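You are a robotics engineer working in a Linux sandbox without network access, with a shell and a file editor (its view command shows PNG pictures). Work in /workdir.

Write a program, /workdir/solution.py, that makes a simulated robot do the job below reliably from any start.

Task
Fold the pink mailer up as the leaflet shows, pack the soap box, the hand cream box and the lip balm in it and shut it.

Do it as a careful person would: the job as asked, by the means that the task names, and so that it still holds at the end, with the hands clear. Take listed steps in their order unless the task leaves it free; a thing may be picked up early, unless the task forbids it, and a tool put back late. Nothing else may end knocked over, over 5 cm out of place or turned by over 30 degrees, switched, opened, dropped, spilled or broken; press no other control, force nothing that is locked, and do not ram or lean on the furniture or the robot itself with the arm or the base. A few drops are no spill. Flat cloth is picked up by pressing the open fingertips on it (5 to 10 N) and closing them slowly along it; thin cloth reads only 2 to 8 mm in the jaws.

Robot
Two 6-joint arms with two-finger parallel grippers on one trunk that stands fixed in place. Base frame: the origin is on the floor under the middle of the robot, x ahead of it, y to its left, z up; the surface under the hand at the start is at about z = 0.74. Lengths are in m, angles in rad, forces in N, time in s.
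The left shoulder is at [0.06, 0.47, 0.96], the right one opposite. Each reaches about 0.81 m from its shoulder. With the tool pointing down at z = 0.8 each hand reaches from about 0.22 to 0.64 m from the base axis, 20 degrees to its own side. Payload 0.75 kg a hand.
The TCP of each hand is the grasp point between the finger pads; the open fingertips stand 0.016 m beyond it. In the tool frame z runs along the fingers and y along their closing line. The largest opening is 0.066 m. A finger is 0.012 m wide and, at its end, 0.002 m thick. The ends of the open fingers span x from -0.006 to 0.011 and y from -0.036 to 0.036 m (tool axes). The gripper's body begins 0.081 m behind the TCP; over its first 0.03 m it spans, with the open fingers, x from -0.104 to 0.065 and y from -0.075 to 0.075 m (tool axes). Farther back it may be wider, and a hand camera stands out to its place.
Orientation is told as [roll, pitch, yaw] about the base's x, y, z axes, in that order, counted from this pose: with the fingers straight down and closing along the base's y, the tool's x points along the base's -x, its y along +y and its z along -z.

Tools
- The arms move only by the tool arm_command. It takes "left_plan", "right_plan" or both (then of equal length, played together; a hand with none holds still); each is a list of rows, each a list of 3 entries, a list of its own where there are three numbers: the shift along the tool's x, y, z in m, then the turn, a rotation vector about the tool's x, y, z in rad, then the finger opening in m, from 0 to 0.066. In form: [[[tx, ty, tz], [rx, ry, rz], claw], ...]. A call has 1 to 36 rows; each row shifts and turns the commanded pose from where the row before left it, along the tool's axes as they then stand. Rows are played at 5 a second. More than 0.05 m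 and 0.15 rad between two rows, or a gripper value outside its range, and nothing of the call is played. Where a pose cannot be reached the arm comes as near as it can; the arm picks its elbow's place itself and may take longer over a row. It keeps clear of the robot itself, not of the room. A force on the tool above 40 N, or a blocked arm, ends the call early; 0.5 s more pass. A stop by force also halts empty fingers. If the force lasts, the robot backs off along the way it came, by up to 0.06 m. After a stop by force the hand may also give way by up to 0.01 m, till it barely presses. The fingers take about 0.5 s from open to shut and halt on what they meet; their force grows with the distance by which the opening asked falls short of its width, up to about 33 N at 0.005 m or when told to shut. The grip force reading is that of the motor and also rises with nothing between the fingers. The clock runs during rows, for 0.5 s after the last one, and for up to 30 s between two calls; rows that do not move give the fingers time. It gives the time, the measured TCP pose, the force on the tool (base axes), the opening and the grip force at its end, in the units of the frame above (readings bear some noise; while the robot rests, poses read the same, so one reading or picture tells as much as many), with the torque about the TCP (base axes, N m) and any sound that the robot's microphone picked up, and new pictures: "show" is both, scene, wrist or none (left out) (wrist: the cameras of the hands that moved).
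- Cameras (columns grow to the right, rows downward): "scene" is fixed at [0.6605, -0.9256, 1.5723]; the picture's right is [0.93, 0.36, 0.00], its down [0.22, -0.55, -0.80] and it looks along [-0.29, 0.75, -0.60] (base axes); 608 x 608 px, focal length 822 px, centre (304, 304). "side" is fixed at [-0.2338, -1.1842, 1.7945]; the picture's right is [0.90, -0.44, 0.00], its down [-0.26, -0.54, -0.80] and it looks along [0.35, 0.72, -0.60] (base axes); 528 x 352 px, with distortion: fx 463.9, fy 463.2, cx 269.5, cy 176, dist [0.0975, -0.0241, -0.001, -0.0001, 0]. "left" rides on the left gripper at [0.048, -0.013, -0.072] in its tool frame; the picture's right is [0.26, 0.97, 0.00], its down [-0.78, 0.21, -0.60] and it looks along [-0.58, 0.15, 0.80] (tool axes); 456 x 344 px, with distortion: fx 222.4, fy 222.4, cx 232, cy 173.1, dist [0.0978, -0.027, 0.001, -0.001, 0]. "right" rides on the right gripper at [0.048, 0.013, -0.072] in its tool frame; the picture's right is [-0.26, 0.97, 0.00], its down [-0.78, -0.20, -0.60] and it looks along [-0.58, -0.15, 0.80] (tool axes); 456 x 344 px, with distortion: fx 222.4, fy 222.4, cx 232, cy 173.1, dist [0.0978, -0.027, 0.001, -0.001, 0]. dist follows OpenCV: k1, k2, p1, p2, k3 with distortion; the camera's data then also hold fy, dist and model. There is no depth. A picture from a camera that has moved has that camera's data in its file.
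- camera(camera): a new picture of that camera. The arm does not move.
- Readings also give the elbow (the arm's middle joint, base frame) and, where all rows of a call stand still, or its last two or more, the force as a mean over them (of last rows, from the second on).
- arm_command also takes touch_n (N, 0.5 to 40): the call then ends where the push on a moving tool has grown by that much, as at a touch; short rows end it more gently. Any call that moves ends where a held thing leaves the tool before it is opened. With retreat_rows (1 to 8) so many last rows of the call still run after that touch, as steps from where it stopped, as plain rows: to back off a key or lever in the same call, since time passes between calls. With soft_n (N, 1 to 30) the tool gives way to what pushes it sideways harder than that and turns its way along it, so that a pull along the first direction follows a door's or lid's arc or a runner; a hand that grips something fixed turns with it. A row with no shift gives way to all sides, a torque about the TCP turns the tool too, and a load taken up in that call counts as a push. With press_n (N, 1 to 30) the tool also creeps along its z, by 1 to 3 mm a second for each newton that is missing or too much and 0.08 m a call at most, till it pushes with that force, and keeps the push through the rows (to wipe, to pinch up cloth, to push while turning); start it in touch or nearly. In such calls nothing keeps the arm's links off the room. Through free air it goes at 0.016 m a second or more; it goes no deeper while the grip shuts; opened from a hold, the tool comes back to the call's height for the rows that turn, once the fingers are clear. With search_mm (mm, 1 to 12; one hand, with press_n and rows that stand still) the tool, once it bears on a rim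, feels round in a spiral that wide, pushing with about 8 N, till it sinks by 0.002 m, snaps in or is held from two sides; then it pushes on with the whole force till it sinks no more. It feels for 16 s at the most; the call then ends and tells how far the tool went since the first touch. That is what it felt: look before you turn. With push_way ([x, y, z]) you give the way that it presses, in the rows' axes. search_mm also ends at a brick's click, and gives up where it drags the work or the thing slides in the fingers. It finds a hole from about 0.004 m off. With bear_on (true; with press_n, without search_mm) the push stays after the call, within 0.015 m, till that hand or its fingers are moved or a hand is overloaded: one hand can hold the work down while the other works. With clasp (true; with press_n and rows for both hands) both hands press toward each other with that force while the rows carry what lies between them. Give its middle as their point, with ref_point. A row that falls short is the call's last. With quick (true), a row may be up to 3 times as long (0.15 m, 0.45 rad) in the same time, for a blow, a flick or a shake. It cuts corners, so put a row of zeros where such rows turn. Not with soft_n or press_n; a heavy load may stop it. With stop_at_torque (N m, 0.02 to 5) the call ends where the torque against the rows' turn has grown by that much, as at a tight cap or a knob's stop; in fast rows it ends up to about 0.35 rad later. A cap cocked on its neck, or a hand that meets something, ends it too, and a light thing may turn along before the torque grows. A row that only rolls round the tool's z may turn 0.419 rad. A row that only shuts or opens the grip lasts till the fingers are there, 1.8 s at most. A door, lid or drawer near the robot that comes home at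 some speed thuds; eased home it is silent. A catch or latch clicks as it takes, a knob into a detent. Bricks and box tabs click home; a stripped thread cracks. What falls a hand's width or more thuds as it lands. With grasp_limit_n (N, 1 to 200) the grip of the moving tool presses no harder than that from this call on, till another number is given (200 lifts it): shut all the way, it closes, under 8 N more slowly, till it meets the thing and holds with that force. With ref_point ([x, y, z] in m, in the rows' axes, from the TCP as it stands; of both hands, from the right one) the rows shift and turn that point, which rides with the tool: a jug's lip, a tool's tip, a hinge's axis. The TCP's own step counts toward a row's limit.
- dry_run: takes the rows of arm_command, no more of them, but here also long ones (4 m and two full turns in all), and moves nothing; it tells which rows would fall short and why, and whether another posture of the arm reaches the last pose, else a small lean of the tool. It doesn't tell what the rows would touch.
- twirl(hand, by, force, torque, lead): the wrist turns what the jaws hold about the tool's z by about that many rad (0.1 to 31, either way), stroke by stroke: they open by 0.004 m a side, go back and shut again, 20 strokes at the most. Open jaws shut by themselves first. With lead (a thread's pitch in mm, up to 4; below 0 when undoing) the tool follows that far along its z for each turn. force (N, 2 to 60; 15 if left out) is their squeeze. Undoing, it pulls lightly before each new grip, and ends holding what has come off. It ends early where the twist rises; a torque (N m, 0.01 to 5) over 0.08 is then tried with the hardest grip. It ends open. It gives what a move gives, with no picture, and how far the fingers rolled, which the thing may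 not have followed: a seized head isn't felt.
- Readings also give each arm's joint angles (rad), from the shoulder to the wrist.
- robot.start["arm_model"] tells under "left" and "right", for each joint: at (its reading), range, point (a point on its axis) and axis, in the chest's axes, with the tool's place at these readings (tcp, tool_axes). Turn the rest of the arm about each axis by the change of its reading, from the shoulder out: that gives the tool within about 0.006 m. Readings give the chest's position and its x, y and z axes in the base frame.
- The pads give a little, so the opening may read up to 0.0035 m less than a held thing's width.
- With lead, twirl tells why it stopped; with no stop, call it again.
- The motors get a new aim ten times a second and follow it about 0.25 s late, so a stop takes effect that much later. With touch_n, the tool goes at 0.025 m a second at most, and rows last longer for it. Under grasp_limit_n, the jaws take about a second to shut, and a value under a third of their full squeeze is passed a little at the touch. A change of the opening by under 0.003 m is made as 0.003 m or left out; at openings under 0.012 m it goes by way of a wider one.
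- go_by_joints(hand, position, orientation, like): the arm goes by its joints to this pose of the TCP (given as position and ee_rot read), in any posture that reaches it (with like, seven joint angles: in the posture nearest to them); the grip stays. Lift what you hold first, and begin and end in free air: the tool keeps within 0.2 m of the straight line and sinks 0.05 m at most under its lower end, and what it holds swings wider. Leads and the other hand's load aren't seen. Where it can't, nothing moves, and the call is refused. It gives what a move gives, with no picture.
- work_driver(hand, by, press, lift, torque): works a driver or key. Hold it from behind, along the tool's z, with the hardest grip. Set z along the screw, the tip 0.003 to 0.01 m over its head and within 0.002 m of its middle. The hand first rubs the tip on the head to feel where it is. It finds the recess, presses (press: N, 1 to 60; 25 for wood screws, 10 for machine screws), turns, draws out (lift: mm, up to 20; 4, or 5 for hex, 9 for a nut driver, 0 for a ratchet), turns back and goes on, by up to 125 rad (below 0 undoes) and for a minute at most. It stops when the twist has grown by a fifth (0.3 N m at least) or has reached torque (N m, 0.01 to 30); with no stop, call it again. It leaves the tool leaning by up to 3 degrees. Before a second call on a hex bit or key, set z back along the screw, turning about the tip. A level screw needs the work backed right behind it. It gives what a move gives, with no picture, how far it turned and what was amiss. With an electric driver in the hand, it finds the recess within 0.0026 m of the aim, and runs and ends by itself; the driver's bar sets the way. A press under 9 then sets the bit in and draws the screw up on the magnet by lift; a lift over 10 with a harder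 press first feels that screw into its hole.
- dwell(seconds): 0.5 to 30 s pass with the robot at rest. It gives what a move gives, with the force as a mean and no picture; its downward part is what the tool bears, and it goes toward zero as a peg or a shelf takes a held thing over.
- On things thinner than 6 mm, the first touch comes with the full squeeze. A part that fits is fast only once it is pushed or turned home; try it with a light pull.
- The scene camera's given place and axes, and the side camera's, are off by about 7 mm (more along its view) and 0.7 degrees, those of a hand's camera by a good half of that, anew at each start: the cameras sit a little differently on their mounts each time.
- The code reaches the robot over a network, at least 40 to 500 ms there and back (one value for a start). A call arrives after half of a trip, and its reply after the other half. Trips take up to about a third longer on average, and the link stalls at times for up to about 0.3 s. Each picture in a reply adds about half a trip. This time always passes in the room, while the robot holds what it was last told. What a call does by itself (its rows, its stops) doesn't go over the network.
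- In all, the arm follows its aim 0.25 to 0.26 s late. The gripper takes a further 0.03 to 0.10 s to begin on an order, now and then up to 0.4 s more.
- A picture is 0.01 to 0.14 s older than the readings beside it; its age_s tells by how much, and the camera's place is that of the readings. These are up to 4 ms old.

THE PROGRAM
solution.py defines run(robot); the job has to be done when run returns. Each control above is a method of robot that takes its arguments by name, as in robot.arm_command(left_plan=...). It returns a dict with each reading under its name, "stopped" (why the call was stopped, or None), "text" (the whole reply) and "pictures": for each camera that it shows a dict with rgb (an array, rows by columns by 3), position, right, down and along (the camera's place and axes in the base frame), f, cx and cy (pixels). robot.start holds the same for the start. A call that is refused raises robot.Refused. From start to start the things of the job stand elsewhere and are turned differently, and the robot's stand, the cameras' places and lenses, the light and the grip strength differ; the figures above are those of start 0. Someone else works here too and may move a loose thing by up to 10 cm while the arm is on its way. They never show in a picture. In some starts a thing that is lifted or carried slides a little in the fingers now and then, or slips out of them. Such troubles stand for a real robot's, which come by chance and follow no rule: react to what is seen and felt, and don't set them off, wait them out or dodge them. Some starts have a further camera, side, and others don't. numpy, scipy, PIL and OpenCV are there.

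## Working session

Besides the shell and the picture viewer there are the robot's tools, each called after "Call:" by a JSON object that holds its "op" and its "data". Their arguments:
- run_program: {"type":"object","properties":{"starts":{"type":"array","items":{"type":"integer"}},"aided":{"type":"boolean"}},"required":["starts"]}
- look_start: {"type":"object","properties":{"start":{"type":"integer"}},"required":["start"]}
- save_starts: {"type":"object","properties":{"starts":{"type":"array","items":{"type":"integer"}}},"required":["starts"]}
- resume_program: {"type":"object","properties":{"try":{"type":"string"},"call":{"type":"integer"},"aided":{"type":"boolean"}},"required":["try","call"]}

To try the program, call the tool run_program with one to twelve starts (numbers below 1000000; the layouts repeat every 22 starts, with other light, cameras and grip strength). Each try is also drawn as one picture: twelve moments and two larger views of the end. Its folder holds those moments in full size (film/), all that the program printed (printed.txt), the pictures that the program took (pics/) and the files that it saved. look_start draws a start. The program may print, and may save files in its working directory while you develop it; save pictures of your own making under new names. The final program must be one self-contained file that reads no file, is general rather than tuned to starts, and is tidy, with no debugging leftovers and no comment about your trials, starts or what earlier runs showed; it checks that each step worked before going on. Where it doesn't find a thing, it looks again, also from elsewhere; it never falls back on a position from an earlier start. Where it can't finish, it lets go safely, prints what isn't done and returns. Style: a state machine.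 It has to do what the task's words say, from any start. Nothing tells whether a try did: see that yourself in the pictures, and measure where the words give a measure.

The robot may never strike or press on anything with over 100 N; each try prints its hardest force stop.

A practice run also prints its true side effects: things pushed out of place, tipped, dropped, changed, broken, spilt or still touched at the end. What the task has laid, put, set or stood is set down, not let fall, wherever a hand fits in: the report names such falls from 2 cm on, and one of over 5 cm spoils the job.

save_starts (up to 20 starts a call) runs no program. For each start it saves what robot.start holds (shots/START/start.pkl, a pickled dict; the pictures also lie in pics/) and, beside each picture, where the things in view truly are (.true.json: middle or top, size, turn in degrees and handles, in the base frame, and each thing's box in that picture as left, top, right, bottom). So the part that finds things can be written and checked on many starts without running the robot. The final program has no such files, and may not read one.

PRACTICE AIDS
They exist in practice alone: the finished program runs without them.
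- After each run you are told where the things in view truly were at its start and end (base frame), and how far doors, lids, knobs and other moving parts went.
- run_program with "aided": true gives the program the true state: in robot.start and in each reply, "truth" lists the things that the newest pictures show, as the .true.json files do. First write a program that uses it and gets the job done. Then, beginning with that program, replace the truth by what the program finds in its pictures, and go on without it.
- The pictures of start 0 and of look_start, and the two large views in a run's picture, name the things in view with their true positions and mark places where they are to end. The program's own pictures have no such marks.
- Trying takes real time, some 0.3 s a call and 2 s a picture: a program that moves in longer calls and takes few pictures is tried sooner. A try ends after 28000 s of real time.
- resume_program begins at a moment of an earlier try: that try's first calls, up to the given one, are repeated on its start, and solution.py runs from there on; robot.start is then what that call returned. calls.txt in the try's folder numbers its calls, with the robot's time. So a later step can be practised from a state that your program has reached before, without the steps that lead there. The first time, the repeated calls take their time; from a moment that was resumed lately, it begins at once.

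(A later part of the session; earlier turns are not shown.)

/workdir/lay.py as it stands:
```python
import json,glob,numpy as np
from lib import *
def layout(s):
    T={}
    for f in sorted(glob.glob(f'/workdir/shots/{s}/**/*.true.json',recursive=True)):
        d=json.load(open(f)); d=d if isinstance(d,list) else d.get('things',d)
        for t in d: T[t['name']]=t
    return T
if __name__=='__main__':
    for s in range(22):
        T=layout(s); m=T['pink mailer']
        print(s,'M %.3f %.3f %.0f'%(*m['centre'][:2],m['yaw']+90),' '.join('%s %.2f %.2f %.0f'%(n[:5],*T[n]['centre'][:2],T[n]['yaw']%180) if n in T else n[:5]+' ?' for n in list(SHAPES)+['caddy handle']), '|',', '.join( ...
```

```bash
cd /workdir && cat src/h_pack.py; cat lv.sh sm.py; ls runs | tail -30
```

```text
# ---------------------------------------------------------------- packing

# Where each item comes down in the box and where it is slid to (u, v); the cream pushes the soap aside to make room.
PLACES = {'soap box': [(4, -36)], 'hand cream box': [(1, 12), (3, -5)], 'lip balm': [(2, 44)]}


def leaning(pitch):
    """The tool's axes with its camera toward +x, its fingers closing along y and its wrist pitched back by so many degrees."""
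    return tool_axes(ry(-pitch) @ (0, 0, 1), (0, -1, 0))


class Packing(Folding):
    """Finds the three items, clears them out of the way of the folding, and lays them in the box."""

    def __init__(self, robot):
        super().__init__(robot)
        self.packed = set()
        self.fetched_by = self.right    # the arm that last went for an item

    def scan(self):
        """Looks over the table to both sides of the mailer, each time from a little elsewhere."""
        views, (dx, dy) = [], ((0, 0), (0.04, -0.07), (-0.03, 0.05), (0.07, 0))[self.attempt % 4]
        for ahead, x, y in (0.42, -0.55, 0), (0.52, -0.25, -0.5), (0.34, 0.05, -0.5), (0.42, 0.05, 0.5):
            aims = {}
            for arm, lean in product(self.arms, (0.2, 0.6, 1)):
                aim = self.viewpoint(arm, vec(ahead + dx, (0.33 + dy) * arm.side, TABLE), (x * lean, y * lean * arm.side, 1), 0.37)
                if arm not in aims or aim.clearance(rim_points(self.mailer)) > 0.05:
                    aims[arm] = aim
            self.hands.travel_both(aims)
            views += [self.eyes.from_hand(arm) for arm in self.arms]
        self.hands.travel_both({arm: self.parked(arm) for arm in self.arms})
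        views += self.eyes.from_room()
        found = {name: search_item(views, name, self.mailer) for name in SHAPES if name not in self.packed}
        self.items = {name: item for name, item in found.items() if item}
        tall = (self.clutter[:, 2] > TABLE + 0.05) & (np.abs(self.clutter[:, 1] - WORK_Y) > 0.3)
        self.clutter = np.unique(np.vstack([self.clutter[tall], find_clutter(views, self.items.values())]), axis=0)
        seen_items(self, views)

    def hand_for(self, item):
        return self.left if item.centre[1] > self.mailer.y else self.right

    def can_reach(self, arm, aim):
        return arm.reaches(aim) and arm.reaches(aim.shifted(vec(0, 0, 0.085)))

    def grasp_of(self, item, packing):
        """The best way to take the item from above, or None; for packing, only a way that also fits into the box."""
        arm, obstacles, ways = self.hand_for(item), self.obstacles(item.name), []
        headings = range(0, 360, 20) if item.round else (0, 180, 10, -10, 170, 190)
        for heading, pitch, roll, offset in product(headings, (15, 23, 7, 31, -3, -15, -27), (0, 6, -6, 13, -13), (0, 0.015, -0.015)):
            if not (packing and (pitch < -5 or abs(roll) > 6) or offset and (packing or item.round)):
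                skew = 0 if item.round else abs((heading + 90) % 180 - 90)
                ways.append((abs(pitch - 15) / 10 + abs(roll) / 5 + skew / 9 + abs(offset) / 0.012, heading, pitch, roll, offset))
        gap = min(item.width + 0.022, OPEN)
        for margin, (_, heading, pitch, roll, offset) in product((0.02, 0.01), sorted(ways)):
            point = item.centre * (1, 1, 0) + item.axes[:, 0] * offset + (0, 0, TABLE + 0.0045 + gap / 2 * np.radians(abs(roll)))
            aim = Aim(point, rz(item.yaw + heading) @ rx(roll) @ leaning(pitch), gap)
            if aim.clearance(obstacles) > margin and self.can_reach(arm, aim):
                return aim
        return None

    def pick(self, name, grasp):
        """Takes an item; gives how it lies in the hand: its centre and axes in the frame of the hand's aim."""
        item = self.items[name]
        arm = self.fetched_by = self.hand_for(item)
        self.move_clear(arm, grasp.shifted(vec(0, 0, 0.06)), (0.1, 0.17, 0.25), name)
        del self.items[name]
        found = fit_item(self.eyes.from_hand(arm), item, [0.01, 0.01, 0.002, 0.01, 0.01, 0.15])
        if found is None:
            raise Mishap(f'the {name} is not where it was')
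        twist = rz(found.yaw - item.yaw)
        grasp = grasp._replace(point=vec(*(found.centre + twist @ (grasp.point - item.centre))[:2], grasp.point[2]), axes=twist @ grasp.axes)
        item = Item.lying(name, *found.centre[:2], found.yaw)
        self.hands.travel(arm, grasp.shifted(vec(0, 0, 0.022)), touch_n=14)
        self.hands.settle(arm)
        self.hands.go(arm, grasp, step=0.006)
        self.hands.go(arm, grasp._replace(gap=0), grasp_limit_n=8)
        st(self, f'gripped {name}', arm)
        if not 0.012 < arm.gap < item.width + 0.008:
            raise Mishap(f'the fingers missed the {name}')
        self.hands.loaded, hand = arm, arm.where()
        self.carry(arm.aim.shifted(vec(0, 0, 0.03)), step=0.01)
        return item._replace(centre=(item.centre - hand.point) @ hand.axes * (1, 0, 1), axes=hand.axes.T @ item.axes)

    def carry(self, *aims, step):
        arm = self.hands.loaded
        self.hands.go(arm, *aims, step=step)
        if arm.gap < 0.01:
            raise Mishap('an item slipped out of the fingers')

    def look_at_load(self, held):
        """Measures anew how an item lies in the hand."""
        view, hand = self.eyes.from_hand(self.hands.loaded), self.hands.loaded.where()
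        found = fit_item(view, held._replace(centre=hand.point + hand.axes @ held.centre, axes=hand.axes @ held.axes),
                         [0.005, 0.005 if held.round else 0.002, 0.002, 0.03, 0.1, 0.08])
        return held._replace(centre=(found.centre - hand.point) @ hand.axes, axes=hand.axes.T @ found.axes) if found else held

    def set_down(self, height):
        """Lowers the load till the fingertips are at that height, and lets go."""
        arm = self.hands.loaded
        self.carry(arm.aim._replace(point=vec(*arm.aim.point[:2], height), push=vec(0, 0, -2)), step=0.006)
        st(self, 'set down', arm)
        self.hands.loaded = None
        self.withdraw(arm, arm.gap + 0.009, 0.1)

    def room_from_folding(self, item):
        """How far (m) an item lies from where the blank and the hand at its wing will pass."""
        start = self.mailer
        way = vec(self.flat_place() - start.x, WORK_Y - start.y, -start.yaw)
        places = [start.moved(*way * share) for share in (0.3, 0.6, 1)] + [Mailer(x, WORK_Y, 0) for x in (0.33, WORK_X, WORK_X + 0.015)]
        wing = [(x, WORK_Y + v, 0) for x in np.arange(0.4, 0.6, 0.01) for v in (0.16, 0.18)]
        points = np.vstack([wing] + [points_of(place) for place in places for points_of in (rim_points, face_points)])
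        return KDTree(points[:, :2]).query(rim_points(item)[:, :2])[0].min()

    def in_the_way(self):
        return [name for name, item in self.items.items() if self.room_from_folding(item) < 0.045 or not self.grasp_of(item, True)]

    def free_spot(self, item, grasp):
        """The item, lying at a place that is clear and from which it can be packed, and the hand's aim there."""
        arm, obstacles = self.hand_for(item), self.obstacles(item.name)
        others, spots = KDTree(obstacles[:, :2]), []
        for x, y in product(np.arange(0.27, 0.6, 0.02), np.arange(0.22, 0.44, 0.02) * arm.side):
            for turned in (0,) if item.round else (0, 30, -30, 60, -60, 90, -90):
                spot = Item.lying(item.name, x, y, item.yaw + turned)
                room = others.query(rim_points(spot)[::4, :2])[0].min()
                if room > 0.025:
                    spots.append((np.linalg.norm(spot.centre - item.centre) + abs(turned) / 1500 - 4 * min(room, 0.07), x, y, turned))
        for _, x, y, turned in sorted(spots):
            spot = Item.lying(item.name, x, y, item.yaw + turned)
            aim = Aim(spot.centre + rz(turned) @ (grasp.point - item.centre), rz(turned) @ grasp.axes, grasp.gap)
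            if (aim.clearance(obstacles) > 0.025 and self.room_from_folding(spot) > 0.055 and self.can_reach(arm, aim)
                    and self.grasp_of(spot, True)):
                return spot, aim._replace(gap=0)
        return None

    def move_aside(self, name):
        """Lays an item at a free spot; tells whether there was one, and a way to take it."""
        grasp = self.grasp_of(self.items[name], True) or self.grasp_of(self.items[name], False)
        plan = grasp and self.free_spot(self.items[name], grasp)
        if plan:
            (spot, aim), arm = plan, self.hand_for(self.items[name])
            log('   aside', name, spot.centre * 1000, spot.yaw)
            self.pick(name, grasp)
            self.move_clear(arm, aim.shifted(vec(0, 0, 0.03)), (0.04, 0.1, 0.17), step=0.02)
            self.set_down(aim.point[2] - 0.001)
            self.items[name] = spot
            self.move_clear(arm, self.parked(arm), (0.1, 0.25))
        return bool(plan)

    def find_again(self, name):
        """Looks for an item that was moved or fell; if it may lie close by the box, that is set farther off."""
        self.scan()
        if name not in self.items or abs(self.mailer.local(self.items[name].centre)[1]) < HALF_WIDTH + 85:
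            self.set_box(WORK_Y - 0.08 * self.fetched_by.side)
            self.scan()
        if name not in self.items:
            raise Mishap(f'the {name} is not in sight')

    def pack(self, name):
        if name in self.items:
            self.set_box(WORK_Y)
        else:
            self.find_again(name)
        arm, grasp = self.hand_for(self.items[name]), self.grasp_of(self.items[name], True)
        if grasp is None:
            if not self.move_aside(name):
                del self.items[name]
            raise Mishap(f'the {name} cannot be packed as it lay')
        held, (first, *_), (*_, last) = self.pick(name, grasp), PLACES[name], PLACES[name]
        self.move_clear(arm, Aim(self.mailer.point(0, first[1], 95), self.mailer.axes @ leaning(15), 0), (0.095, 0.17, 0.25))
        held = self.look_at_load(held)
        self.look([arm], 0.004)
        skew = 0 if held.round else (held._replace(axes=leaning(15) @ held.axes).yaw + 90) % 180 - 90
        axes = self.mailer.axes @ rz(-skew) @ leaning(15)

        def aim(u, v, rise):
            return Aim(self.mailer.point(u, v, CARD + rise + SHAPES[name].half[2] * 1000) - axes @ held.centre, axes, 0)

        for rise in 70, 25:
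            self.carry(aim(*first, rise), step=0.012)
            self.hands.settle(arm)
        if first != last:
            self.carry(aim(*first, 4), aim(*last, 4), step=0.006)
            self.insist(arm, (1, 1, 0))
        self.set_down(aim(*last, -1).point[2])
#!/bin/bash
# lv.sh run start from to [width]: log between two checkpoints' calls
awk -v a=$3 -v b=$4 '/^== /{on=($2>=a && $2<b)} on' /workdir/runs/$1_start$2/log.txt | grep -v "^   \(land\|fit\|peak\|mount\)" | sed 's/   */ /g; s/\[ /[/g' | cut -c1-${5:-170}
"""summary of runs: python sm.py 070"""
import sys,glob,re
AB={'find the mailer':'surv','find the things to pack':'scan','make room':'room','lay the blank straight':'lay',"lift the lid's wing":'wing','raise the back wall':'raise','fold the back wall':'back','fold the front wall':'front','fold the left ears':'earL','fold the right ears':'earR','lift the right side':'flapR','lift the left side':'flapL','lock the left wall':'wallL','lock the right wall':'wallR','pack the soap box':'soap','pack the hand cream box':'cream','pack the lip balm':'balm',"fold the lid's wings in":'wings','shut the lid':'shut'}
full=len(sys.argv)>2
for d in sorted(glob.glob(f'/workdir/runs/{sys.argv[1]}*')):
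    try: L=open(d+'/log.txt').read().split('\n')
    except FileNotFoundError: print(d,'no log'); continue
    S=[(i,m) for i,l in enumerate(L) if (m:=re.match(r'== (\d+) (.*) \((\d)\)',l))]; out=[]
    for k,(i,m) in enumerate(S):
        body=L[i+1:S[k+1][0] if k+1<len(S) else None]
        ev=[re.sub(r'.*(STOP|MISHAP) ',r'\1 ',l)[:48] for l in body if 'MISHAP' in l or 'STOP' in l and 'left the tool' not in l]+['thud' for l in body if 'thud' in l]
        again=m[3]!='0' or k+1<len(S) and S[k+1][1][3]!='0'
        if full or ev or again or k+1==len(S): out.append(f'{AB.get(m[2],m[2])}@{m[1]}'+(f'#{m[3]}' if m[3]!='0' else '')+(str(ev) if ev else ''))
    print(d.split('/')[-1],' '.join(out),'|',' '.join(l[:300] for l in L[-4:] if l.startswith(('END','HALT')) or 'Error' in l))
083_start36
083_start37
083_start39
083_start41
084_start42
084_start43
084_start44
084_start46
084_start47
084_start49
084_start50
084_start51
084_start55
084_start57
084_start58
084_start60
085_start100
085_start103
085_start105
085_start106
085_start107
085_start111
085_start113
085_start114
085_start118
085_start120
086_start103
086_start106
086_start107
086_start120
```

```bash
cd /workdir && tail -32 runs/086_start120/log.txt | cut -c1-260; ls runs/086_start120 | grep -E 'ck_|seen_2[5-9]'
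```

```text
   land 1 [-2.2 -2.9 -4.4] [-1.7 -4.4  5.2]
   borne 24 [-0.8  0.9  0.1] [ 3.2  2.7 23.9]
  #173 SEEN 0.401 0.026 -0 share 0.84 n 1229 err -1 -3 -0|
#183 pinched l tip [120.2  97.8  62.7] lag [ 1.7  0.2 -1.6] F [-5.9  2.  -0.4] gap 1.8
#184 (118, -24, 0, 2, 9) l tip [ 33.  100.4  84.2] lag [-5.2 -2.4 -1.4] F [ 3.9 -1.   7.4] gap 1.9
#186 (145, -24, 0, 1, 9) l tip [-3.7 96.4 63.7] lag [-2.4  1.5 -2.6] F [-1.4  3.1 13.7] gap 2.1
#188 (116, -24, 0, 2, 9) l tip [28.9 95.3 82.1] lag [1.4 2.7 1.6] F [0.5 0.8 8.2] gap 1.9
   land 3 [-1.3 -2.6 -3.8] [-1.5 -3.7  1.8]
   borne 24 [-0.4  0.   0.7] [ 4.6  5.  23.3]
#198 (81, -4, 10) l tip [68.9 92.6 87.4] lag [3.4 5.5 1.2] F [-0.5 -3.2 -1.4] gap 1.8
  #207 SEEN 0.395 0.023 -3 share 0.87 n 1503 err -1 -2 -0| lid -9/?
== 207 fold the front wall (0) t=361
#215 pinched l tip [74.  97.9 90.2] lag [ 0.7  0.4 -2.3] F [-3.   1.8  3.8] gap 1.9
  #219 SEEN 0.387 0.020 -2 share 0.73 n 858 err -0 -2 0| back 81/72 lid -9/-2
   land 1 [-2.7  4.2 -3.7] [-0.4 -0.1  4. ]
   borne 22 [-1.  -0.5  2.3] [-0.4  0.9 20.2]
#234 front (45, 6) r tip [-104.9   80.8   20. ] lag [ 8.   0.2 11.5] F [-5.3  0.1 -4.7] gap 49.3
#235 front (108, 8) r tip [-31.   76.1  48.2] lag [-11.7   3.8   0.5] F [-5.4 -3.5  2.4] gap 32.9
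#236 front (142, 10) r tip [-11.2  72.4  34.1] lag [-7.3  7.1 -1.1] F [-9.4 -6.5 16.9] gap 32.5
#238 front (74, 0) r tip [-71.2  75.9  37. ] lag [-0.7  3.6 11.7] F [ 3.4  5.9 -1. ] gap 32.5
  #247 SEEN 0.398 0.017 0 share 0.87 n 1767 err -2 -2 0| front 91/? back 71/? lid -10/? L.front ear -12/-13 L.wing 9/9 R.front ear -12/-13
== 247 fold the left ears (0) t=440
   land 1 [-2.9 -2.7 -5.1] [-1.3 -2.2  0.7]
   borne 2 [0.7 0.7 2.5] [-2.2 -2.   0.8]
#256 pinched r tip [-54.2 -33.4   3.5] lag [0.7 1.2 3.6] F [-0.8 -2.7  0.8] gap 1.8
  #261 SEEN 0.400 0.016 0 share 0.91 n 1277 err -2 -3 -1|
#269 left back ear l tip [36.9 68.5 28.6] lag [-3.4  3.8 -3.9] F [-2.2  2.7  0.6] gap 0.0
#277 left front ear l tip [-30.2  66.   19.9] lag [ 1.6  3.3 -1.7] F [1.1 3.8 2.2] gap 0.0
  #290 SEEN 0.402 0.016 0 share 0.84 n 1616 err -3 -3 0| back 54/? L.front ear 84/88 L.back ear -2/-1
== 290 fold the left ears (1) t=533
HALT
  #291 T: ([0.405, 0.019, 0.741], 0, 0) R.front ear -12, L.front ear 88, L.lid wing 9, L.top 1, R.lid wing 1, L.back ear -1
ck_0.pkl
ck_102.pkl
ck_132.pkl
ck_165.pkl
ck_207.pkl
ck_24.pkl
ck_247.pkl
ck_290.pkl
ck_40.pkl
ck_54.pkl
seen_261_left.jpg
seen_261_scene.jpg
seen_261_side.jpg
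seen_290_left.jpg
seen_290_right.jpg
seen_290_scene.jpg
seen_290_side.jpg
```

```bash
cd /workdir && cat mont.py; ls runs/086_start120/film | head -20; python mont.py v/a.png 3 420 runs/086_start120/seen_247_left.jpg runs/086_start120/seen_261_left.jpg runs/086_start120/seen_290_left.jpg runs/086_start120/seen_247_scene.jpg runs/086_start120/seen_261_scene.jpg runs/086_start120/seen_290_scene.jpg; sed -n '/^ *26[0-9]/p' runs/086_start120/calls.txt | cut -c1-200
```

```text
import sys, cv2, numpy as np
def mont(files, out, cols=3, h=500):
    ims=[]
    for f in files:
        crop=None
        if '@' in f:
            f,c=f.split('@'); crop=list(map(int,c.split(',')))
        im=cv2.imread(f)
        if crop: im=im[crop[1]:crop[3],crop[0]:crop[2]]
        s=h/im.shape[0]; im=cv2.resize(im,None,fx=s,fy=s,interpolation=cv2.INTER_CUBIC)
        cv2.putText(im,f.split('/')[-1][:-4],(5,18),0,0.6,(0,255,255),1); ims.append(im[:h])
    rows=[np.hstack(ims[i:i+cols]) for i in range(0,len(ims),cols)]
    W=max(r.shape[1] for r in rows)
    cv2.imwrite(out,np.vstack([np.pad(r,((0,0),(0,W-r.shape[1]),(0,0))) for r in rows]))
if __name__=='__main__': mont(sys.argv[4:],sys.argv[1],int(sys.argv[2]),int(sys.argv[3]))
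00_0s.png
01_35s.png
02_59s.png
03_99s.png
04_138s.png
05_187s.png
06_220s.png
07_277s.png
08_361s.png
09_453s.png
10_513s.png
11_535s.png
260 453.6 s camera
261 453.7 s camera
262 462.4 s arm_command
263 465.1 s arm_command
264 466.0 s arm_command
265 466.8 s arm_command
266 467.6 s arm_command
267 468.5 s arm_command
268 471.9 s arm_command
269 474.5 s arm_command
```

View /workdir/v/a.png

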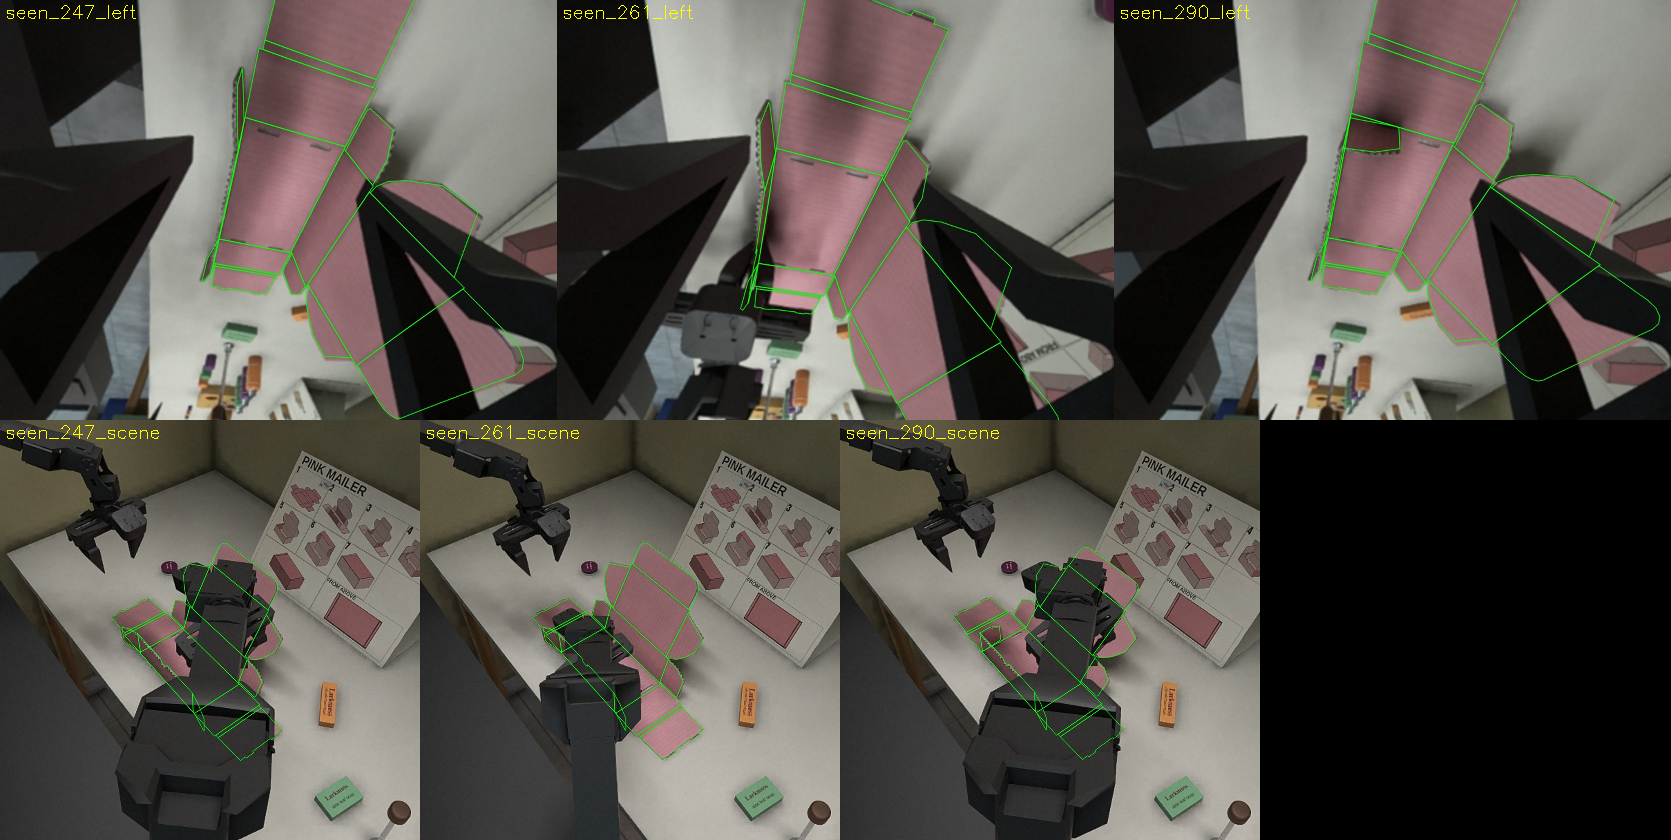

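```bash
cd /workdir && cat t27.py; cat dry.py; cat clear.py | head -60; python t27.py
```

```text
import dry,clear,sys
from lay import *
for back,lid in ((64,-8),(80,-4)):
    j=dry.make(.402,.02,0,{'back':back,'lid':lid,'front':88,'left wing':10,'left front ear':-12,'right front ear':-12}); j.far=.6; clear.FOOT[0]=.7
    j.fold_ears(j.left); print()
"""offline: plays Job methods with a perfect arm; reports reach, joints, clearances"""
import lib,pickle,numpy as np,harness,inspect,clear
from lib import *
np.set_printoptions(precision=0,suppress=True,linewidth=220)
lib.wlog=lib.st=lib.truth=lib.save=lib.seen=lambda *a,**k:None; lib.log=lambda *a:None
class Fake:
    def __init__(s,start): s.start=start; s.all={}
VERB=0; STATE={}; TRACE=[]; LIMIT=6
_folded=Mailer.folded; _init=Aim.__new__
def make(x=.39,y=0,yaw=0,folds=None,start=9):
    j=Job(Fake(pickle.load(open(f'/workdir/shots/{start}/start.pkl','rb')))); j.mailer=Mailer(x,y,yaw,folds); H=j.hands
    for name in('on','against'):
        if hasattr(j,name):
            def wrap(f):
                def g(panel,folds,*a,**k):
                    aim=f(panel,folds,*a,**k); STATE[id(aim.axes)]=(aim.axes,j.mailer.folded(folds),panel); return aim
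                return g
            setattr(j,name,wrap(getattr(j,name)))
    def play(paths,step=.03,rest=0,**k):
        f=[x for x in inspect.stack()[1:] if x.function not in('go','travel','play','settle','<lambda>','travel_both')][0]
        res={a:dict(miss=0,Q=[],C={}) for a in paths}
        for aims in zip(*paths.values()):
            a0={arm:arm.aim for arm in paths}
            for i in range(1,5):
                for arm,aim in zip(paths,aims): arm.command(a0[arm].toward(aim,i/4))
                for arm,aim in zip(paths,aims):
                    r=res[arm]; r['Q'].append(arm.wanted); r['miss']=max(r['miss'],arm.miss(arm.aim,arm.wanted))
                    s=STATE.get(id(aim.axes))
                    if i==4 or (i==2 and not s):
                        m=s[1] if s else j.mailer; TRACE.append((f.function,arm.hand,arm.aim,m))
                        for kk,v in clear.clearances(arm.aim,m,H.other(arm).aim).items(): r['C'][kk]=min(v,r['C'].get(kk,999))
        for arm,r in res.items():
            arm.joints=arm.wanted.copy(); arm.gap=max(arm.aim.gap,.002); Q=np.degrees(r['Q'])
            C={k:v for k,v in r['C'].items() if v<(LIMIT+8 if k.endswith(('hand','platform','table','caddy','easel')) else LIMIT) and ('tip' not in k or v<-1 or 'hand' in k)}
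            bad=r['miss']>.001 or np.abs(Q[:,4]).min()<14 or C
            if bad or VERB: print(f'{f.function}:{f.lineno}',arm.hand[0],'MISS %.0f'%(r['miss']*1e3) if r['miss']>.001 else '',Q[-1],'Q6 %.0f'%np.abs(Q[:,4]).min() if np.abs(Q[:,4]).min()<20 else '',harness.short(clear.worst(C,5,True)))
    H.play=play; H.wait=lambda s:None; H.settle=lambda *a,**k:None; j.look=lambda *a,**k:None; j.land=lambda arm,aim,f:H.travel(arm,j.beside(aim,0,0,8),aim)
    H.play({a:[j.parked(a)] for a in (j.left,j.right)})
    return j
"""dev only: clearances between gripper parts and the mailer, table, platform, other hand"""
import numpy as np,pickle,cv2
from lib import *
np.set_printoptions(precision=0,suppress=True,linewidth=220)
def _hex(c,n=(5,5,7)):
    c=np.array(c,float).reshape(2,2,2,3); out=[]
    for k,a in enumerate(np.linspace(0,1,n[2])):
        for i,b in enumerate(np.linspace(0,1,n[0])):
            for j,d in enumerate(np.linspace(0,1,n[1])):
                if k in(0,n[2]-1) or i in(0,n[0]-1) or j in(0,n[1]-1):
                    p=c[0]*(1-a)+c[1]*a; p=p[0]*(1-b)+p[1]*b; out.append(p[0]*(1-d)+p[1]*d)
    return np.array(out)
def _box(x,y,z,n=(6,6,4)): return _hex([(a,b,c) for c in z for a in x for b in y],n)
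FING=_hex([(x,y,16) for x in(-1,9) for y in(0,2)]+[(x,y,-42) for x in(-28,22) for y in(0,24)],(5,3,13))
ROOT=_box((-28,22),(0,24),(-42,-66),(5,3,4))
FIX={'rail':_box((-32,25),(-75,75),(-80,-95),(6,14,4)),'cam':_box((25,65),(-30,30),(-70,-110),(5,6,5)),
     'brk':_box((-104,-32),(-22,22),(-92,-130),(8,5,5)),'wrist':_box((-32,32),(-35,35),(-95,-230),(6,6,12))}
FOOT=[.66]
def parts(aim):
    g=aim.gap*500; P={}
    for s,n in((1,'f+'),(-1,'f-')):
        F=(np.vstack([FING,ROOT])+(0,g,0))*(1,s,1); P[n+'tip']=F[F[:,2]>4]; P[n]=F[F[:,2]<=4]
    P.update(FIX)
    return {k:v/1000@aim.axes.T+aim.tcp for k,v in P.items()}
def plate_dist(P,plate,R,t):
    q=(P-t)@R; o=plate.outline[:,:2]; e=np.roll(o,-1,0)-o; d=q[:,None,:2]-o
    s=np.clip((d*e).sum(-1)/(e*e).sum(-1),0,1); d2=np.linalg.norm(d-s[...,None]*e,axis=-1).min(1)
    cr=((o[:,1]>q[:,None,1])!=(np.roll(o,-1,0)[:,1]>q[:,None,1]))&(q[:,None,0]<o[:,0]+e[:,0]*(q[:,None,1]-o[:,1])/(e[:,1]+1e-12))
    d2=np.where(cr.sum(1)%2,0,d2); dz=np.abs(q[:,2])-plate.half[2]
    return np.where(d2>0,np.hypot(d2,np.maximum(dz,0)),dz)
def clearances(aim,mailer,other=None,skip=()):
    P=parts(aim); out={}
    for name,(R,t) in mailer.frames().items():
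        for k,p in P.items():
            if (k,name) in skip or name in skip or k in skip: continue
            out[f'{k}|{name}']=plate_dist(p,PANELS[name][3],R,t).min()*1000
    for k,p in P.items():
        if 'tip' not in k and k not in('f+','f-'): out[f'{k}|table']=(p[:,2].min()-TABLE)*1000
        out[f'{k}|caddy']=np.max([np.abs(p[:,0]-.375)-.07,p[:,1]+.335,p[:,2]-TABLE-.15],axis=0).min()*1000
        out[f'{k}|easel']=np.max([(FOOT[0]+.7*(p[:,2]-TABLE)-p[:,0])*.82,np.abs(p[:,1])-.27],axis=0).min()*1000
        out[f'{k}|platform']=np.maximum(p[:,0]-.18,p[:,2]-.83).min()*1000
    if other is not None:
        from scipy.spatial import cKDTree
        O=cKDTree(np.vstack(list(parts(other).values())))
        for k,p in P.items(): out[f'{k}|hand']=O.query(p)[0].min()*1000
    return out
def worst(c,n=4,tips=False):
    return ', '.join(f'{k} {v:.0f}' for k,v in sorted(((k,v) for k,v in c.items() if tips or 'tip' not in k),key=lambda x:x[1])[:n])
def reach(arm,aim):
    q=arm.posture(aim); return np.degrees(q),round(1000*arm.miss(aim,q))

def best_pose(arm,make_aim,x0,scale,samples,skip=(),n=400,cap=25,seed=0):
    """random search of the parameters of make_aim for the largest clearance over samples [(mailer, other aim)]"""
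    rng=np.random.default_rng(seed); q0=arm.posture(make_aim(np.array(x0,float)))
    def score(x):
        aim=make_aim(x); q=arm.inverse(aim,q0); C={}
        for m,o in samples:
            for k,v in clearances(aim,m,o,skip).items():
                if 'tip' not in k or 'hand' in k: C[k]=min(v-(8 if k.endswith(('hand','platform','table','caddy')) else 0),C.get(k,999))
        v=np.array(list(C.values()))
hold_front:1325 r  [ 57.  47.  76.   5.  49. -36.]  f+|front 5, f-|front 5
pinch:1031 r  [ 57.  47.  76.   5.  49. -36.]  f+tip|front -1, f-tip|front -1, f+|front -1, f-|front -1
bear:993 r  [ 57.  47.  76.   5.  49. -36.]  f+tip|front -1, f-tip|front -1, f+|front -1, f-|front -1
fold_ear:1342 l  [ 27.  39. 105.  90.  26.  70.]  f+|L.back ear -1, f-|L.back ear 2
fold_ear:1345 l  [ 32.  33. 115. 104.  24.  60.]  f+tip|L.back ear -1, f+|L.back ear -1, f-|L.back ear -1, f-tip|L.back ear -1
fold_ear:1345 l  [ 36.  37. 110. 109.  24.  59.]  f+|L.back ear 3
fold_ear:1349 l  [ 32.  32. 115. 102.  24.  62.]  f+|L.back ear -1, f-|L.back ear 6
fold_ear:1342 l  [ 40.  27. 134. 128.  25.  41.] Q6 20 f-|L.front ear -1
fold_ear:1345 l  [ 33.  32. 118.  87.  30.  77.]  f-tip|L.front ear -1, f-|L.front ear -1, f+|L.front ear 1
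fold_ear:1345 l  [ 36.  37. 110.  82.  36.  86.]  f+|L.front ear 4
fold_ear:1349 l  [ 33.  32. 120.  90.  29.  74.]  f+|L.front ear 5, f-|L.front ear 6
withdraw:1039 r  [ 57.  47.  76.   5.  49. -36.]  f+tip|front -1, f-tip|front -1, f+|front -1, f-|front -1

hold_front:1325 r  [ 57.  47.  76.   5.  49. -36.]  f+|front 5, f-|front 5
pinch:1031 r  [ 57.  47.  76.   5.  49. -36.]  f+tip|front -1, f-tip|front -1, f+|front -1, f-|front -1
bear:993 r  [ 57.  47.  76.   5.  49. -36.]  f+tip|front -1, f-tip|front -1, f+|front -1, f-|front -1
fold_ear:1342 l  [ 27.  37. 107.  90.  25.  71.]  f+|L.back ear -1, cam|L.wing 3
fold_ear:1345 l  [ 33.  33. 116. 106.  24.  59.]  f+|L.back ear -1, f-|L.back ear -1, f+tip|L.back ear -1, f-tip|L.back ear -1
fold_ear:1345 l  [ 36.  37. 110. 109.  24.  59.]  f+|L.back ear 3
fold_ear:1349 l  [ 32.  32. 116. 104.  24.  60.]  f+|L.back ear 0
fold_ear:1342 l  [ 40.  27. 134. 128.  25.  41.] Q6 20 f-|L.front ear -1
fold_ear:1345 l  [ 33.  32. 118.  87.  30.  77.]  f-tip|L.front ear -1, f-|L.front ear -1, f+|L.front ear 1
fold_ear:1345 l  [ 36.  37. 110.  82.  36.  86.]  f+|L.front ear 4
fold_ear:1349 l  [ 33.  32. 120.  90.  29.  74.]  f+|L.front ear 5, f-|L.front ear 6
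withdraw:1039 r  [ 57.  47.  76.   5.  49. -36.]  f+tip|front -1, f-tip|front -1, f+|front -1, f-|front -1
```

```bash
cd /workdir && for d in runs/084_* runs/086_*; do echo -n "$d: "; awk '/^== /{on=($0 ~ /ears/)} on' $d/log.txt | grep -E "SEEN|back ear l|back ear r" | sed -E 's/SEEN [0-9. -]*share [0-9.]* n [0-9]* //; s/lag.*//; s/ +/ /g; s/(L|R).(front|back) ear/\1\2/g' | tr '\n' ' ' | cut -c1-420; echo; done
```

```text
runs/084_start42:  #347 err -3 0 -0| Rfront 3/-9  #363 err 0 -1 -1| front 96/88 back 64/63 Rfront 3/-9 #370 left back ear l tip [32.6 69.7 27.3]   #392 err -1 -2 -0| front 91/? back 72/? Lfront 84/88 Lback 80/75 Rfront 3/-8  #406 err -0 0 -1| Rfront 3/-8 #414 right back ear r tip [ 38. -72.1 29.7]   #439 err 0 -2 -1| back 69/? Rfront 84/87 Rback 88/80 

runs/084_start43:  #266 err 3 0 -1| #274 left back ear l tip [33.6 71.3 26.2]   #297 err 1 0 -1| front 89/? back 75/? Lfront 92/87 Lback 79/70  #321 err 1 2 -1| Lfront 92/87 Lback 79/69  #344 err -0 2 -1| Lfront 92/87 Lback 79/69  #355 err 2 3 -1| back 60/62 Lfront 92/87 Lback 79/69 #361 right back ear r tip [ 37.4 -70.7 27.6]   #383 err 1 0 -1| back 68/? Lfront 92/87 Lback 79/69 Rfront 89/88 Rback 90/82 

runs/084_start44:  #271 err -0 0 -1| #279 left back ear l tip [34.6 70.5 26.5]   #302 err 0 -0 -1| back 71/? Lfront 84/89 Lback 85/80  #327 err 0 1 -1|  #351 err 0 2 -1| Lback 85/80  #364 err 0 1 -0| back 61/60 Lback 85/80 #369 right back ear r tip [ 36.5 -69.3 28.9]   #393 err 0 1 -1| back 69/? Lback 85/80 Rfront 88/88 Rback 89/84 

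runs/084_start46:  #282 err 5 1 -0| #286 left back ear l tip [36.3 71.1 27.6]   #307 err 5 -0 0| front 91/? back 69/? Lfront 85/86 Lback 90/81  #330 err 5 -1 -0| Lback 90/81  #346 err 5 1 -0| Lback 90/81 #352 right back ear r tip [ 36.1 -70.9 27.7]   #376 err 5 0 0| back 69/? Lback 90/81 Rfront 83/88 Rback 88/82 

runs/084_start47:  #268 err 2 -1 -1| #276 left back ear l tip [36.5 68.9 27.7]   #298 err 2 1 -1| back 70/? Lfront 85/88 Lback 89/84  #311 err 2 -1 -1| #316 right back ear r tip [ 38.2 -70.6 27.6]   #339 err 3 -0 -0| front 91/? back 69/? Rfront 92/87 Rback 87/82 

runs/084_start49:  #238 err -7 1 0| back 76/75 Rfront 1/-13 #244 left back ear l tip [34.6 70. 26.9]   #266 err -6 2 0| back 71/? Lfront 84/88 Lback 87/80 Rfront 1/-13  #292 err -5 2 -1| Lback 87/80 Rfront 1/-13  #319 err -6 2 0| Lback 87/80 Rfront 1/-13  #334 err -6 2 -0| back 60/61 Lback 87/80 Rfront 1/-13 #342 right back ear r tip [ 37.7 -72.2 28.3]   #366 err -6 2 0| back 67/? Lback 87/80 Rfront 84/85 Rback 88/81 

runs/084_start50:  #289 err 0 1 1|  #303 err 0 1 0| back 68/68 #311 left back ear l tip [34.2 71.1 27.8]   #333 err 0 1 0| front 90/? back 72/? Lfront 96/87 Lback 82/73  #356 err 1 1 1| Lfront 96/87 Lback 82/73  #373 err -0 1 0| Lfront 96/87 Lback 82/73 #379 right back ear r tip [ 37.7 -71.7 27.9]   #401 err 0 1 0| back 67/? Lfront 96/87 Lback 82/73 Rfront 84/83 Rback 87/81 

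runs/084_start51:  #280 err -1 1 1| #286 left back ear l tip [37.2 70.8 29.4]   #309 err -1 1 -0| front 90/? back 67/? Lfront 84/84 Lback 86/80  #321 err -2 2 0| back 68/68 Lback 86/80 #329 right back ear r tip [ 38.6 -72.4 29.6]   #352 err -2 1 0| Lback 86/80 Rfront 87/87 Rback 85/80 

runs/084_start55:  #294 err 5 -0 0| #300 left back ear l tip [34.5 69. 26.5]   #323 err 5 -2 0| back 69/? Lfront 84/88 Lback 84/78  #350 err 4 -1 1| Lback 84/78  #377 err 4 -1 0| Lback 84/78  #393 err 4 -0 0| back 61/62 Lback 84/78 #401 right back ear r tip [ 36.8 -73. 27. ]   #424 err 5 -1 1| back 68/? Lback 84/78 Rfront 96/88 Rback 92/81 

runs/084_start57:  #225 err 4 1 -0| back 69/70 Lfront 2/-11 Rfront -0/-11 #233 left back ear l tip [36.4 70.9 27.8]   #256 err 3 -0 0| front 91/? back 68/? Lfront 83/89 Lback 89/79 Rfront -0/-11  #270 err 2 0 0| Lfront 83/89 Lback 89/79 Rfront -0/-11 #276 right back ear r tip [ 35.6 -72.7 27. ]   #298 err 3 -0 0| back 68/? Lfront 83/89 Lback 89/79 Rfront 84/88 Rback 89/80 

runs/084_start58:  #283 err 6 -2 -1| Lfront 1/-12 Rfront -1/-12 #290 left back ear l tip [36.9 72.2 27.4]   #312 err 6 -2 -0| back 58/? Lfront 84/89 Lback -1/-1 Rfront -1/-12  #325 err 6 -1 -0| back 59/59 Lfront 84/89 Rfront -1/-12 #331 left back ear l tip [35.5 70.2 26.8]   #345 err 6 -2 0| front 84/? back 71/? Lfront 83/89 Lback 82/77 Rfront -1/-12  #370 err 6 -1 -0| Lfront 83/89 Lback 82/76 Rfront -1/-12  #383 err 7 -1 -1| front 84

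runs/084_start60:  #308 err -3 -1 -0| #314 left back ear l tip [35.1 72.2 26.8]   #336 err -3 -1 -0| back 71/? Lfront 91/88 Lback 87/79  #360 err -3 -1 0| Lback 87/79  #374 err -3 -1 0| back 70/70 Lback 87/79 #378 right back ear r tip [ 35.4 -71.6 27.3]   #400 err -3 -1 0| Lback 87/79 Rfront 83/87 Rback 87/80 

runs/086_start103:  #241 err -1 1 0| #247 left back ear l tip [34.8 69.8 27.6]   #269 err -1 -0 0| front 91/? back 69/? Lfront 92/89 Lback 88/80  #281 err -0 1 -0| Lback 88/80 #288 right back ear r tip [ 34.7 -70. 28. ]   #308 err -1 0 1| back 70/? Lback 88/80 Rfront 84/87 Rback 87/78 

runs/086_start106:  #267 err 3 2 -1|  #280 err 3 1 -0| back 67/66 #288 left back ear l tip [35. 70.3 27. ]   #309 err 3 2 -1| front 90/? back 69/? Lfront 84/89 Lback 88/80  #334 err 2 2 -1| Lback 88/80  #347 err 4 2 -1| Lback 88/80 #355 right back ear r tip [ 40. -75.3 25.8]   #375 err 3 2 -1| Lback 88/80 Rfront 92/85 Rback 84/78 

runs/086_start107:  #254 err -2 1 0| front 97/88 Rfront 3/-10 #260 left back ear l tip [36.4 70.1 28.2]   #281 err -1 0 0| front 91/? back 69/? Lfront 84/86 Lback 81/80 Rfront 3/-10  #306 err -2 0 0| Rfront 3/-10  #330 err -2 0 -0| Rfront 3/-10  #343 err -2 2 -0| back 60/61 Rfront 3/-10 #349 right back ear r tip [ 35.6 -71.2 28.3]   #371 err -2 1 1| front 92/? back 69/? Rfront 84/88 Rback 90/82 

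runs/086_start120:  #261 err -2 -3 -1| #269 left back ear l tip [36.9 68.5 28.6]   #290 err -3 -3 0| back 54/? Lfront 84/88 Lback -2/-1 
```

```bash
cd /workdir && for d in runs/084_* runs/086_start10[36]; do echo "${d#runs/}: $(awk '/^== /{on=($0 ~ /shut the lid/)} on' $d/log.txt | grep -E "SEEN|tuck|T:" | sed -n '2,7p' | python3 -c "
import sys,re
out=[]
for l in sys.stdin:
    if 'SEEN' in l: out.append('S '+re.search(r'err[^|]*',l)[0][4:]+' '+' '.join(re.findall(r'(?:lid|tuck|back|front) [-\d]+/[-\d?]+',l)))
    elif ' T:' in l: out.append('T '+' '.join(re.findall(r'(?:, | )((?:lid|tuck flap|back|front) [-\d]+)',l)).replace(' flap',''))
    else: out.append(re.sub(r' +',' ',re.sub(r'#\d+ |l tip|gap.*|\.\d*','',l.strip())).replace('[ ','[').replace(' ]',']')) if 'bent' in l or ' in ' in l else None
print(' | '.join(out))
")"; done
```

```text
084_start42: S -1 -3 -0 lid 36/34 | S -2 -3 0 lid 45/43 tuck 49/46 | tuck bent [-39 23 97] lag [2 1 0] F [-5 3 2]  | T tuck 108 lid 54 front 90 | tuck in [-44 23 76] lag [1 1 -1] F [-5 2 8] 
084_start43: S 2 3 -1 lid 36/32 | S 2 2 -1 lid 39/38 tuck 42/47 | tuck bent [-38 23 102] lag [1 2 -4] F [-5 3 3]  | T tuck 113 lid 53 front 90 | tuck in [-42 22 75] lag [-0 2 -6] F [-3 1 8] 
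084_start44: S 1 -1 -2 lid 36/33 | S 1 0 -1 lid 40/37 tuck 44/47 | tuck bent [-37 23 101] lag [0 1 -3] F [-6 4 4]  | T tuck 112 lid 53 front 90 | tuck in [-44 23 75] lag [1 2 -3] F [-4 1 7] 
084_start46: S 4 -0 -0  | S 4 -1 -0 lid 45/42 tuck 44/46 | tuck bent [-39 22 99] lag [3 3 -0] F [-6 2 3]  | T tuck 112 lid 56 front 90 | tuck in [-44 22 78] lag [2 3 -2] F [-4 0 8] 
084_start47: S 2 -1 0  | S 1 -0 -0 lid 40/36 tuck 41/46 | tuck bent [-36 23 102] lag [-0 2 -4] F [-6 4 2]  | T tuck 115 lid 51 front 90 | tuck in [-42 22 76] lag [0 2 -3] F [-4 0 8] 
084_start49: S -7 1 -0 lid 34/32 | S -7 1 -1 lid 41/40 tuck 47/45 | tuck bent [-39 22 101] lag [2 2 -3] F [-4 4 2]  | T tuck 111 lid 52 front 90 | tuck in [-46 23 74] lag [3 2 -2] F [-6 5 7] 
084_start50: S 0 -0 1 lid 37/33 | S 0 -0 1 lid 41/38 tuck 40/45 | tuck bent [-39 22 98] lag [2 3 -0] F [-6 3 2]  | T tuck 117 lid 55 front 90 | tuck in [-40 23 76] lag [-1 2 -3] F [-4 1 10] 
084_start51: S -3 -0 1 lid 35/33 | S -3 1 0 lid 40/37 tuck 48/46 | tuck bent [-37 23 100] lag [0 2 -2] F [-6 4 3]  | T tuck 114 lid 52 front 90 | tuck in [-44 22 75] lag [1 2 -3] F [-3 1 7] 
084_start55: S 4 -1 -0 lid 32/28 | S 4 0 0 lid 40/38 tuck 48/46 | tuck bent [-38 24 99] lag [2 1 -1] F [-5 4 3]  | T tuck 113 lid 51 front 90 | tuck in [-43 23 75] lag [0 1 -3] F [-3 0 8] 
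084_start57: S 3 -3 -0 lid 31/30 | S 2 -1 0 tuck 49/47 | tuck bent [-37 24 100] lag [0 0 -2] F [-5 4 3]  | T tuck 114 lid 50 front 90 | tuck in [-44 24 78] lag [1 1 -2] F [-3 1 8] 
084_start58: S 6 -3 -1  | S 6 -1 -0 lid 42/39 tuck 44/45 | tuck bent [-38 24 97] lag [1 1 0] F [-6 5 2]  | T tuck 114 lid 53 front 90 | tuck in [-44 22 75] lag [1 2 -2] F [-3 0 7] 
084_start60: S -4 -3 -0  | S -4 -2 0 lid 40/37 tuck 40/46 | tuck bent [-36 21 103] lag [-0 3 -5] F [-5 4 2]  | T tuck 115 lid 52 front 90 | tuck in [-38 22 78] lag [-3 2 -8] F [-3 0 9] 
086_start103: S 0 -1 -0  | S -0 -1 0 lid 41/38 tuck 42/46 | tuck bent [-39 22 99] lag [3 3 -1] F [-6 4 3]  | tuck in [-45 21 78] lag [2 4 -2] F [-4 1 8]  | S 0 1 0 lid 102/92 tuck 90/88
086_start106: S 2 1 -1 lid 34/33 | S 1 1 -0 tuck 38/45 | tuck bent [-41 21 99] lag [4 4 -1] F [-6 3 2]  | tuck in [-47 21 76] lag [4 3 -0] F [-4 -0 6]  | S 2 1 -0 lid 92/92 tuck 90/88
```

```bash
cd /workdir && ls runs/085_start103 runs/085_start103/pics | head -12; awk '$1>=762 && $1<=806 {printf "%s:%s:%s ", $1,$2,substr($4,1,3)}' runs/085_start103/calls.txt; echo; grep -n "shut the lid" runs/086_start103/log.txt; N=$(grep "== .* shut the lid" runs/086_start103/log.txt | head -1 | cut -d' ' -f2); awk -v n=$N '$1>=n && $1<=n+50 {printf "%s:%s:%s ", $1,$2,substr($4,1,3)}' runs/086_start103/calls.txt; echo; cat runs/085_start103/printed.txt | head; cat runs/085_start106/printed.txt | head; ls runs/085_start106/pics | grep left.png | tail -40 | tr '\n' ' '
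```

```text
runs/085_start103:
calls.txt
film
film.png
pics
printed.txt
solution.py

runs/085_start103/pics:
000_left.json
000_left.png
000_right.json
762:1577.6:arm 763:1578.0:cam 764:1578.5:cam 765:1579.0:cam 766:1579.5:cam 767:1583.1:arm 768:1585.8:arm 769:1586.1:cam 770:1586.6:cam 771:1587.1:cam 772:1587.7:cam 773:1592.8:arm 774:1593.1:cam 775:1593.6:cam 776:1594.1:cam 777:1595.5:arm 778:1597.0:arm 779:1598.6:arm 780:1601.3:arm 781:1601.8:cam 782:1602.4:cam 783:1602.9:cam 784:1609.3:arm 785:1611.6:arm 786:1613.4:arm 787:1618.3:arm 788:1629.2:dwe 789:1631.2:arm 790:1633.0:arm 791:1634.5:arm 792:1640.4:arm 793:1640.7:cam 794:1641.2:cam 795:1641.7:cam 796:1650.3:arm 797:1651.5:arm 798:1652.7:arm 799:1653.9:arm 800:1655.0:arm 801:1659.4:arm 802:1661.7:arm 803:1662.7:arm 804:1665.4:arm 805:1666.4:arm 806:1687.2:dwe 
213:== 646 shut the lid (0) t=1314
646:1315.3:cam 647:1320.5:arm 648:1320.8:cam 649:1321.4:cam 650:1321.9:cam 651:1323.3:arm 652:1324.8:arm 653:1325.8:arm 654:1327.5:arm 655:1330.2:arm 656:1330.5:cam 657:1331.1:cam 658:1331.6:cam 659:1339.5:arm 660:1341.4:arm 661:1343.2:arm 662:1347.8:arm 663:1358.6:dwe 664:1360.7:arm 665:1362.5:arm 666:1363.9:arm 667:1369.6:arm 668:1370.0:cam 669:1370.5:cam 670:1371.1:cam 671:1379.8:arm 672:1381.0:arm 673:1382.5:arm 674:1383.5:arm 675:1388.4:arm 676:1390.8:arm 677:1393.5:arm 678:1394.5:arm 679:1415.3:dwe 680:1417.5:arm 681:1419.0:arm 682:1421.8:arm 683:1429.8:arm 684:1434.1:arm 685:1434.4:cam 686:1435.0:cam 687:1435.5:cam 688:1436.0:cam 689:1439.0:arm 690:1439.3:cam 691:1439.8:cam 692:1440.4:cam 693:1447.0:arm 694:1451.5:arm 695:1451.9:cam 
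pack the lip balm: the fingers missed the lip balm
fold the lid's wings in: a hand cannot get there
Not done: fold the lid's wings in, shut the lid
fold the lid's wings in: a hand cannot get there
Not done: fold the lid's wings in, shut the lid
342_left.png 372_left.png 415_left.png 462_left.png 476_left.png 491_left.png 497_left.png 506_left.png 520_left.png 525_left.png 544_left.png 563_left.png 594_left.png 599_left.png 624_left.png 656_left.png 691_left.png 694_left.png 703_left.png 706_left.png 724_left.png 770_left.png 784_left.png 796_left.png 815_left.png 821_left.png 834_left.png 846_left.png 865_left.png 871_left.png 887_left.png 899_left.png 918_left.png 924_left.png 937_left.png 949_left.png 968_left.png 974_left.png 987_left.png 999_left.png 
```

```bash
cd /workdir && ls runs/085_start103/pics | grep -E '^(7[5-9]|8[0-2]).*png' | tr '\n' ' '; P=runs/085_start103/pics; Q=runs/085_start106/pics; R=runs/086_start103/pics; ls $R | grep -E '^6[5-7].*left.png'|tr '\n' ' '; ls $Q | grep -E '^(7[0-9]|8[0-1]).*scene.png' | tr '\n' ' '
```

```text
755_scene.png 756_side.png 757_left.png 758_right.png 760_scene.png 761_side.png 762_right.png 767_scene.png 768_side.png 769_left.png 779_scene.png 780_side.png 781_left.png 802_scene.png 803_side.png 804_left.png 805_right.png 808_scene.png 809_side.png 810_left.png 811_right.png 813_scene.png 814_side.png 815_right.png 820_scene.png 821_side.png 822_left.png 704_scene.png 722_scene.png 745_scene.png 749_scene.png 768_scene.png 773_scene.png 782_scene.png 794_scene.png 813_scene.png 819_scene.png 
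```

```bash
cd /workdir && P=runs/085_start103/pics; Q=runs/085_start106/pics; python mont.py v/a.png 4 330 $P/769_left.png $P/781_left.png $P/804_left.png $P/805_right.png $Q/784_left.png $Q/796_left.png $Q/815_left.png runs/086_start103/seen_670_left.jpg; ls runs/085_start103/film runs/085_start106/film | tr '\n' ' '
```

```text
runs/085_start103/film: 00_0s.png 01_210s.png 02_565s.png 03_899s.png 04_1166s.png 05_1348s.png 06_1586s.png 07_1712s.png 08_1838s.png 09_1901s.png 10_1983s.png 11_2111s.png  runs/085_start106/film: 00_0s.png 01_234s.png 02_561s.png 03_918s.png 04_1151s.png 05_1311s.png 06_1544s.png 07_1669s.png 08_1793s.png 09_1858s.png 10_1938s.png 11_2060s.png 
```

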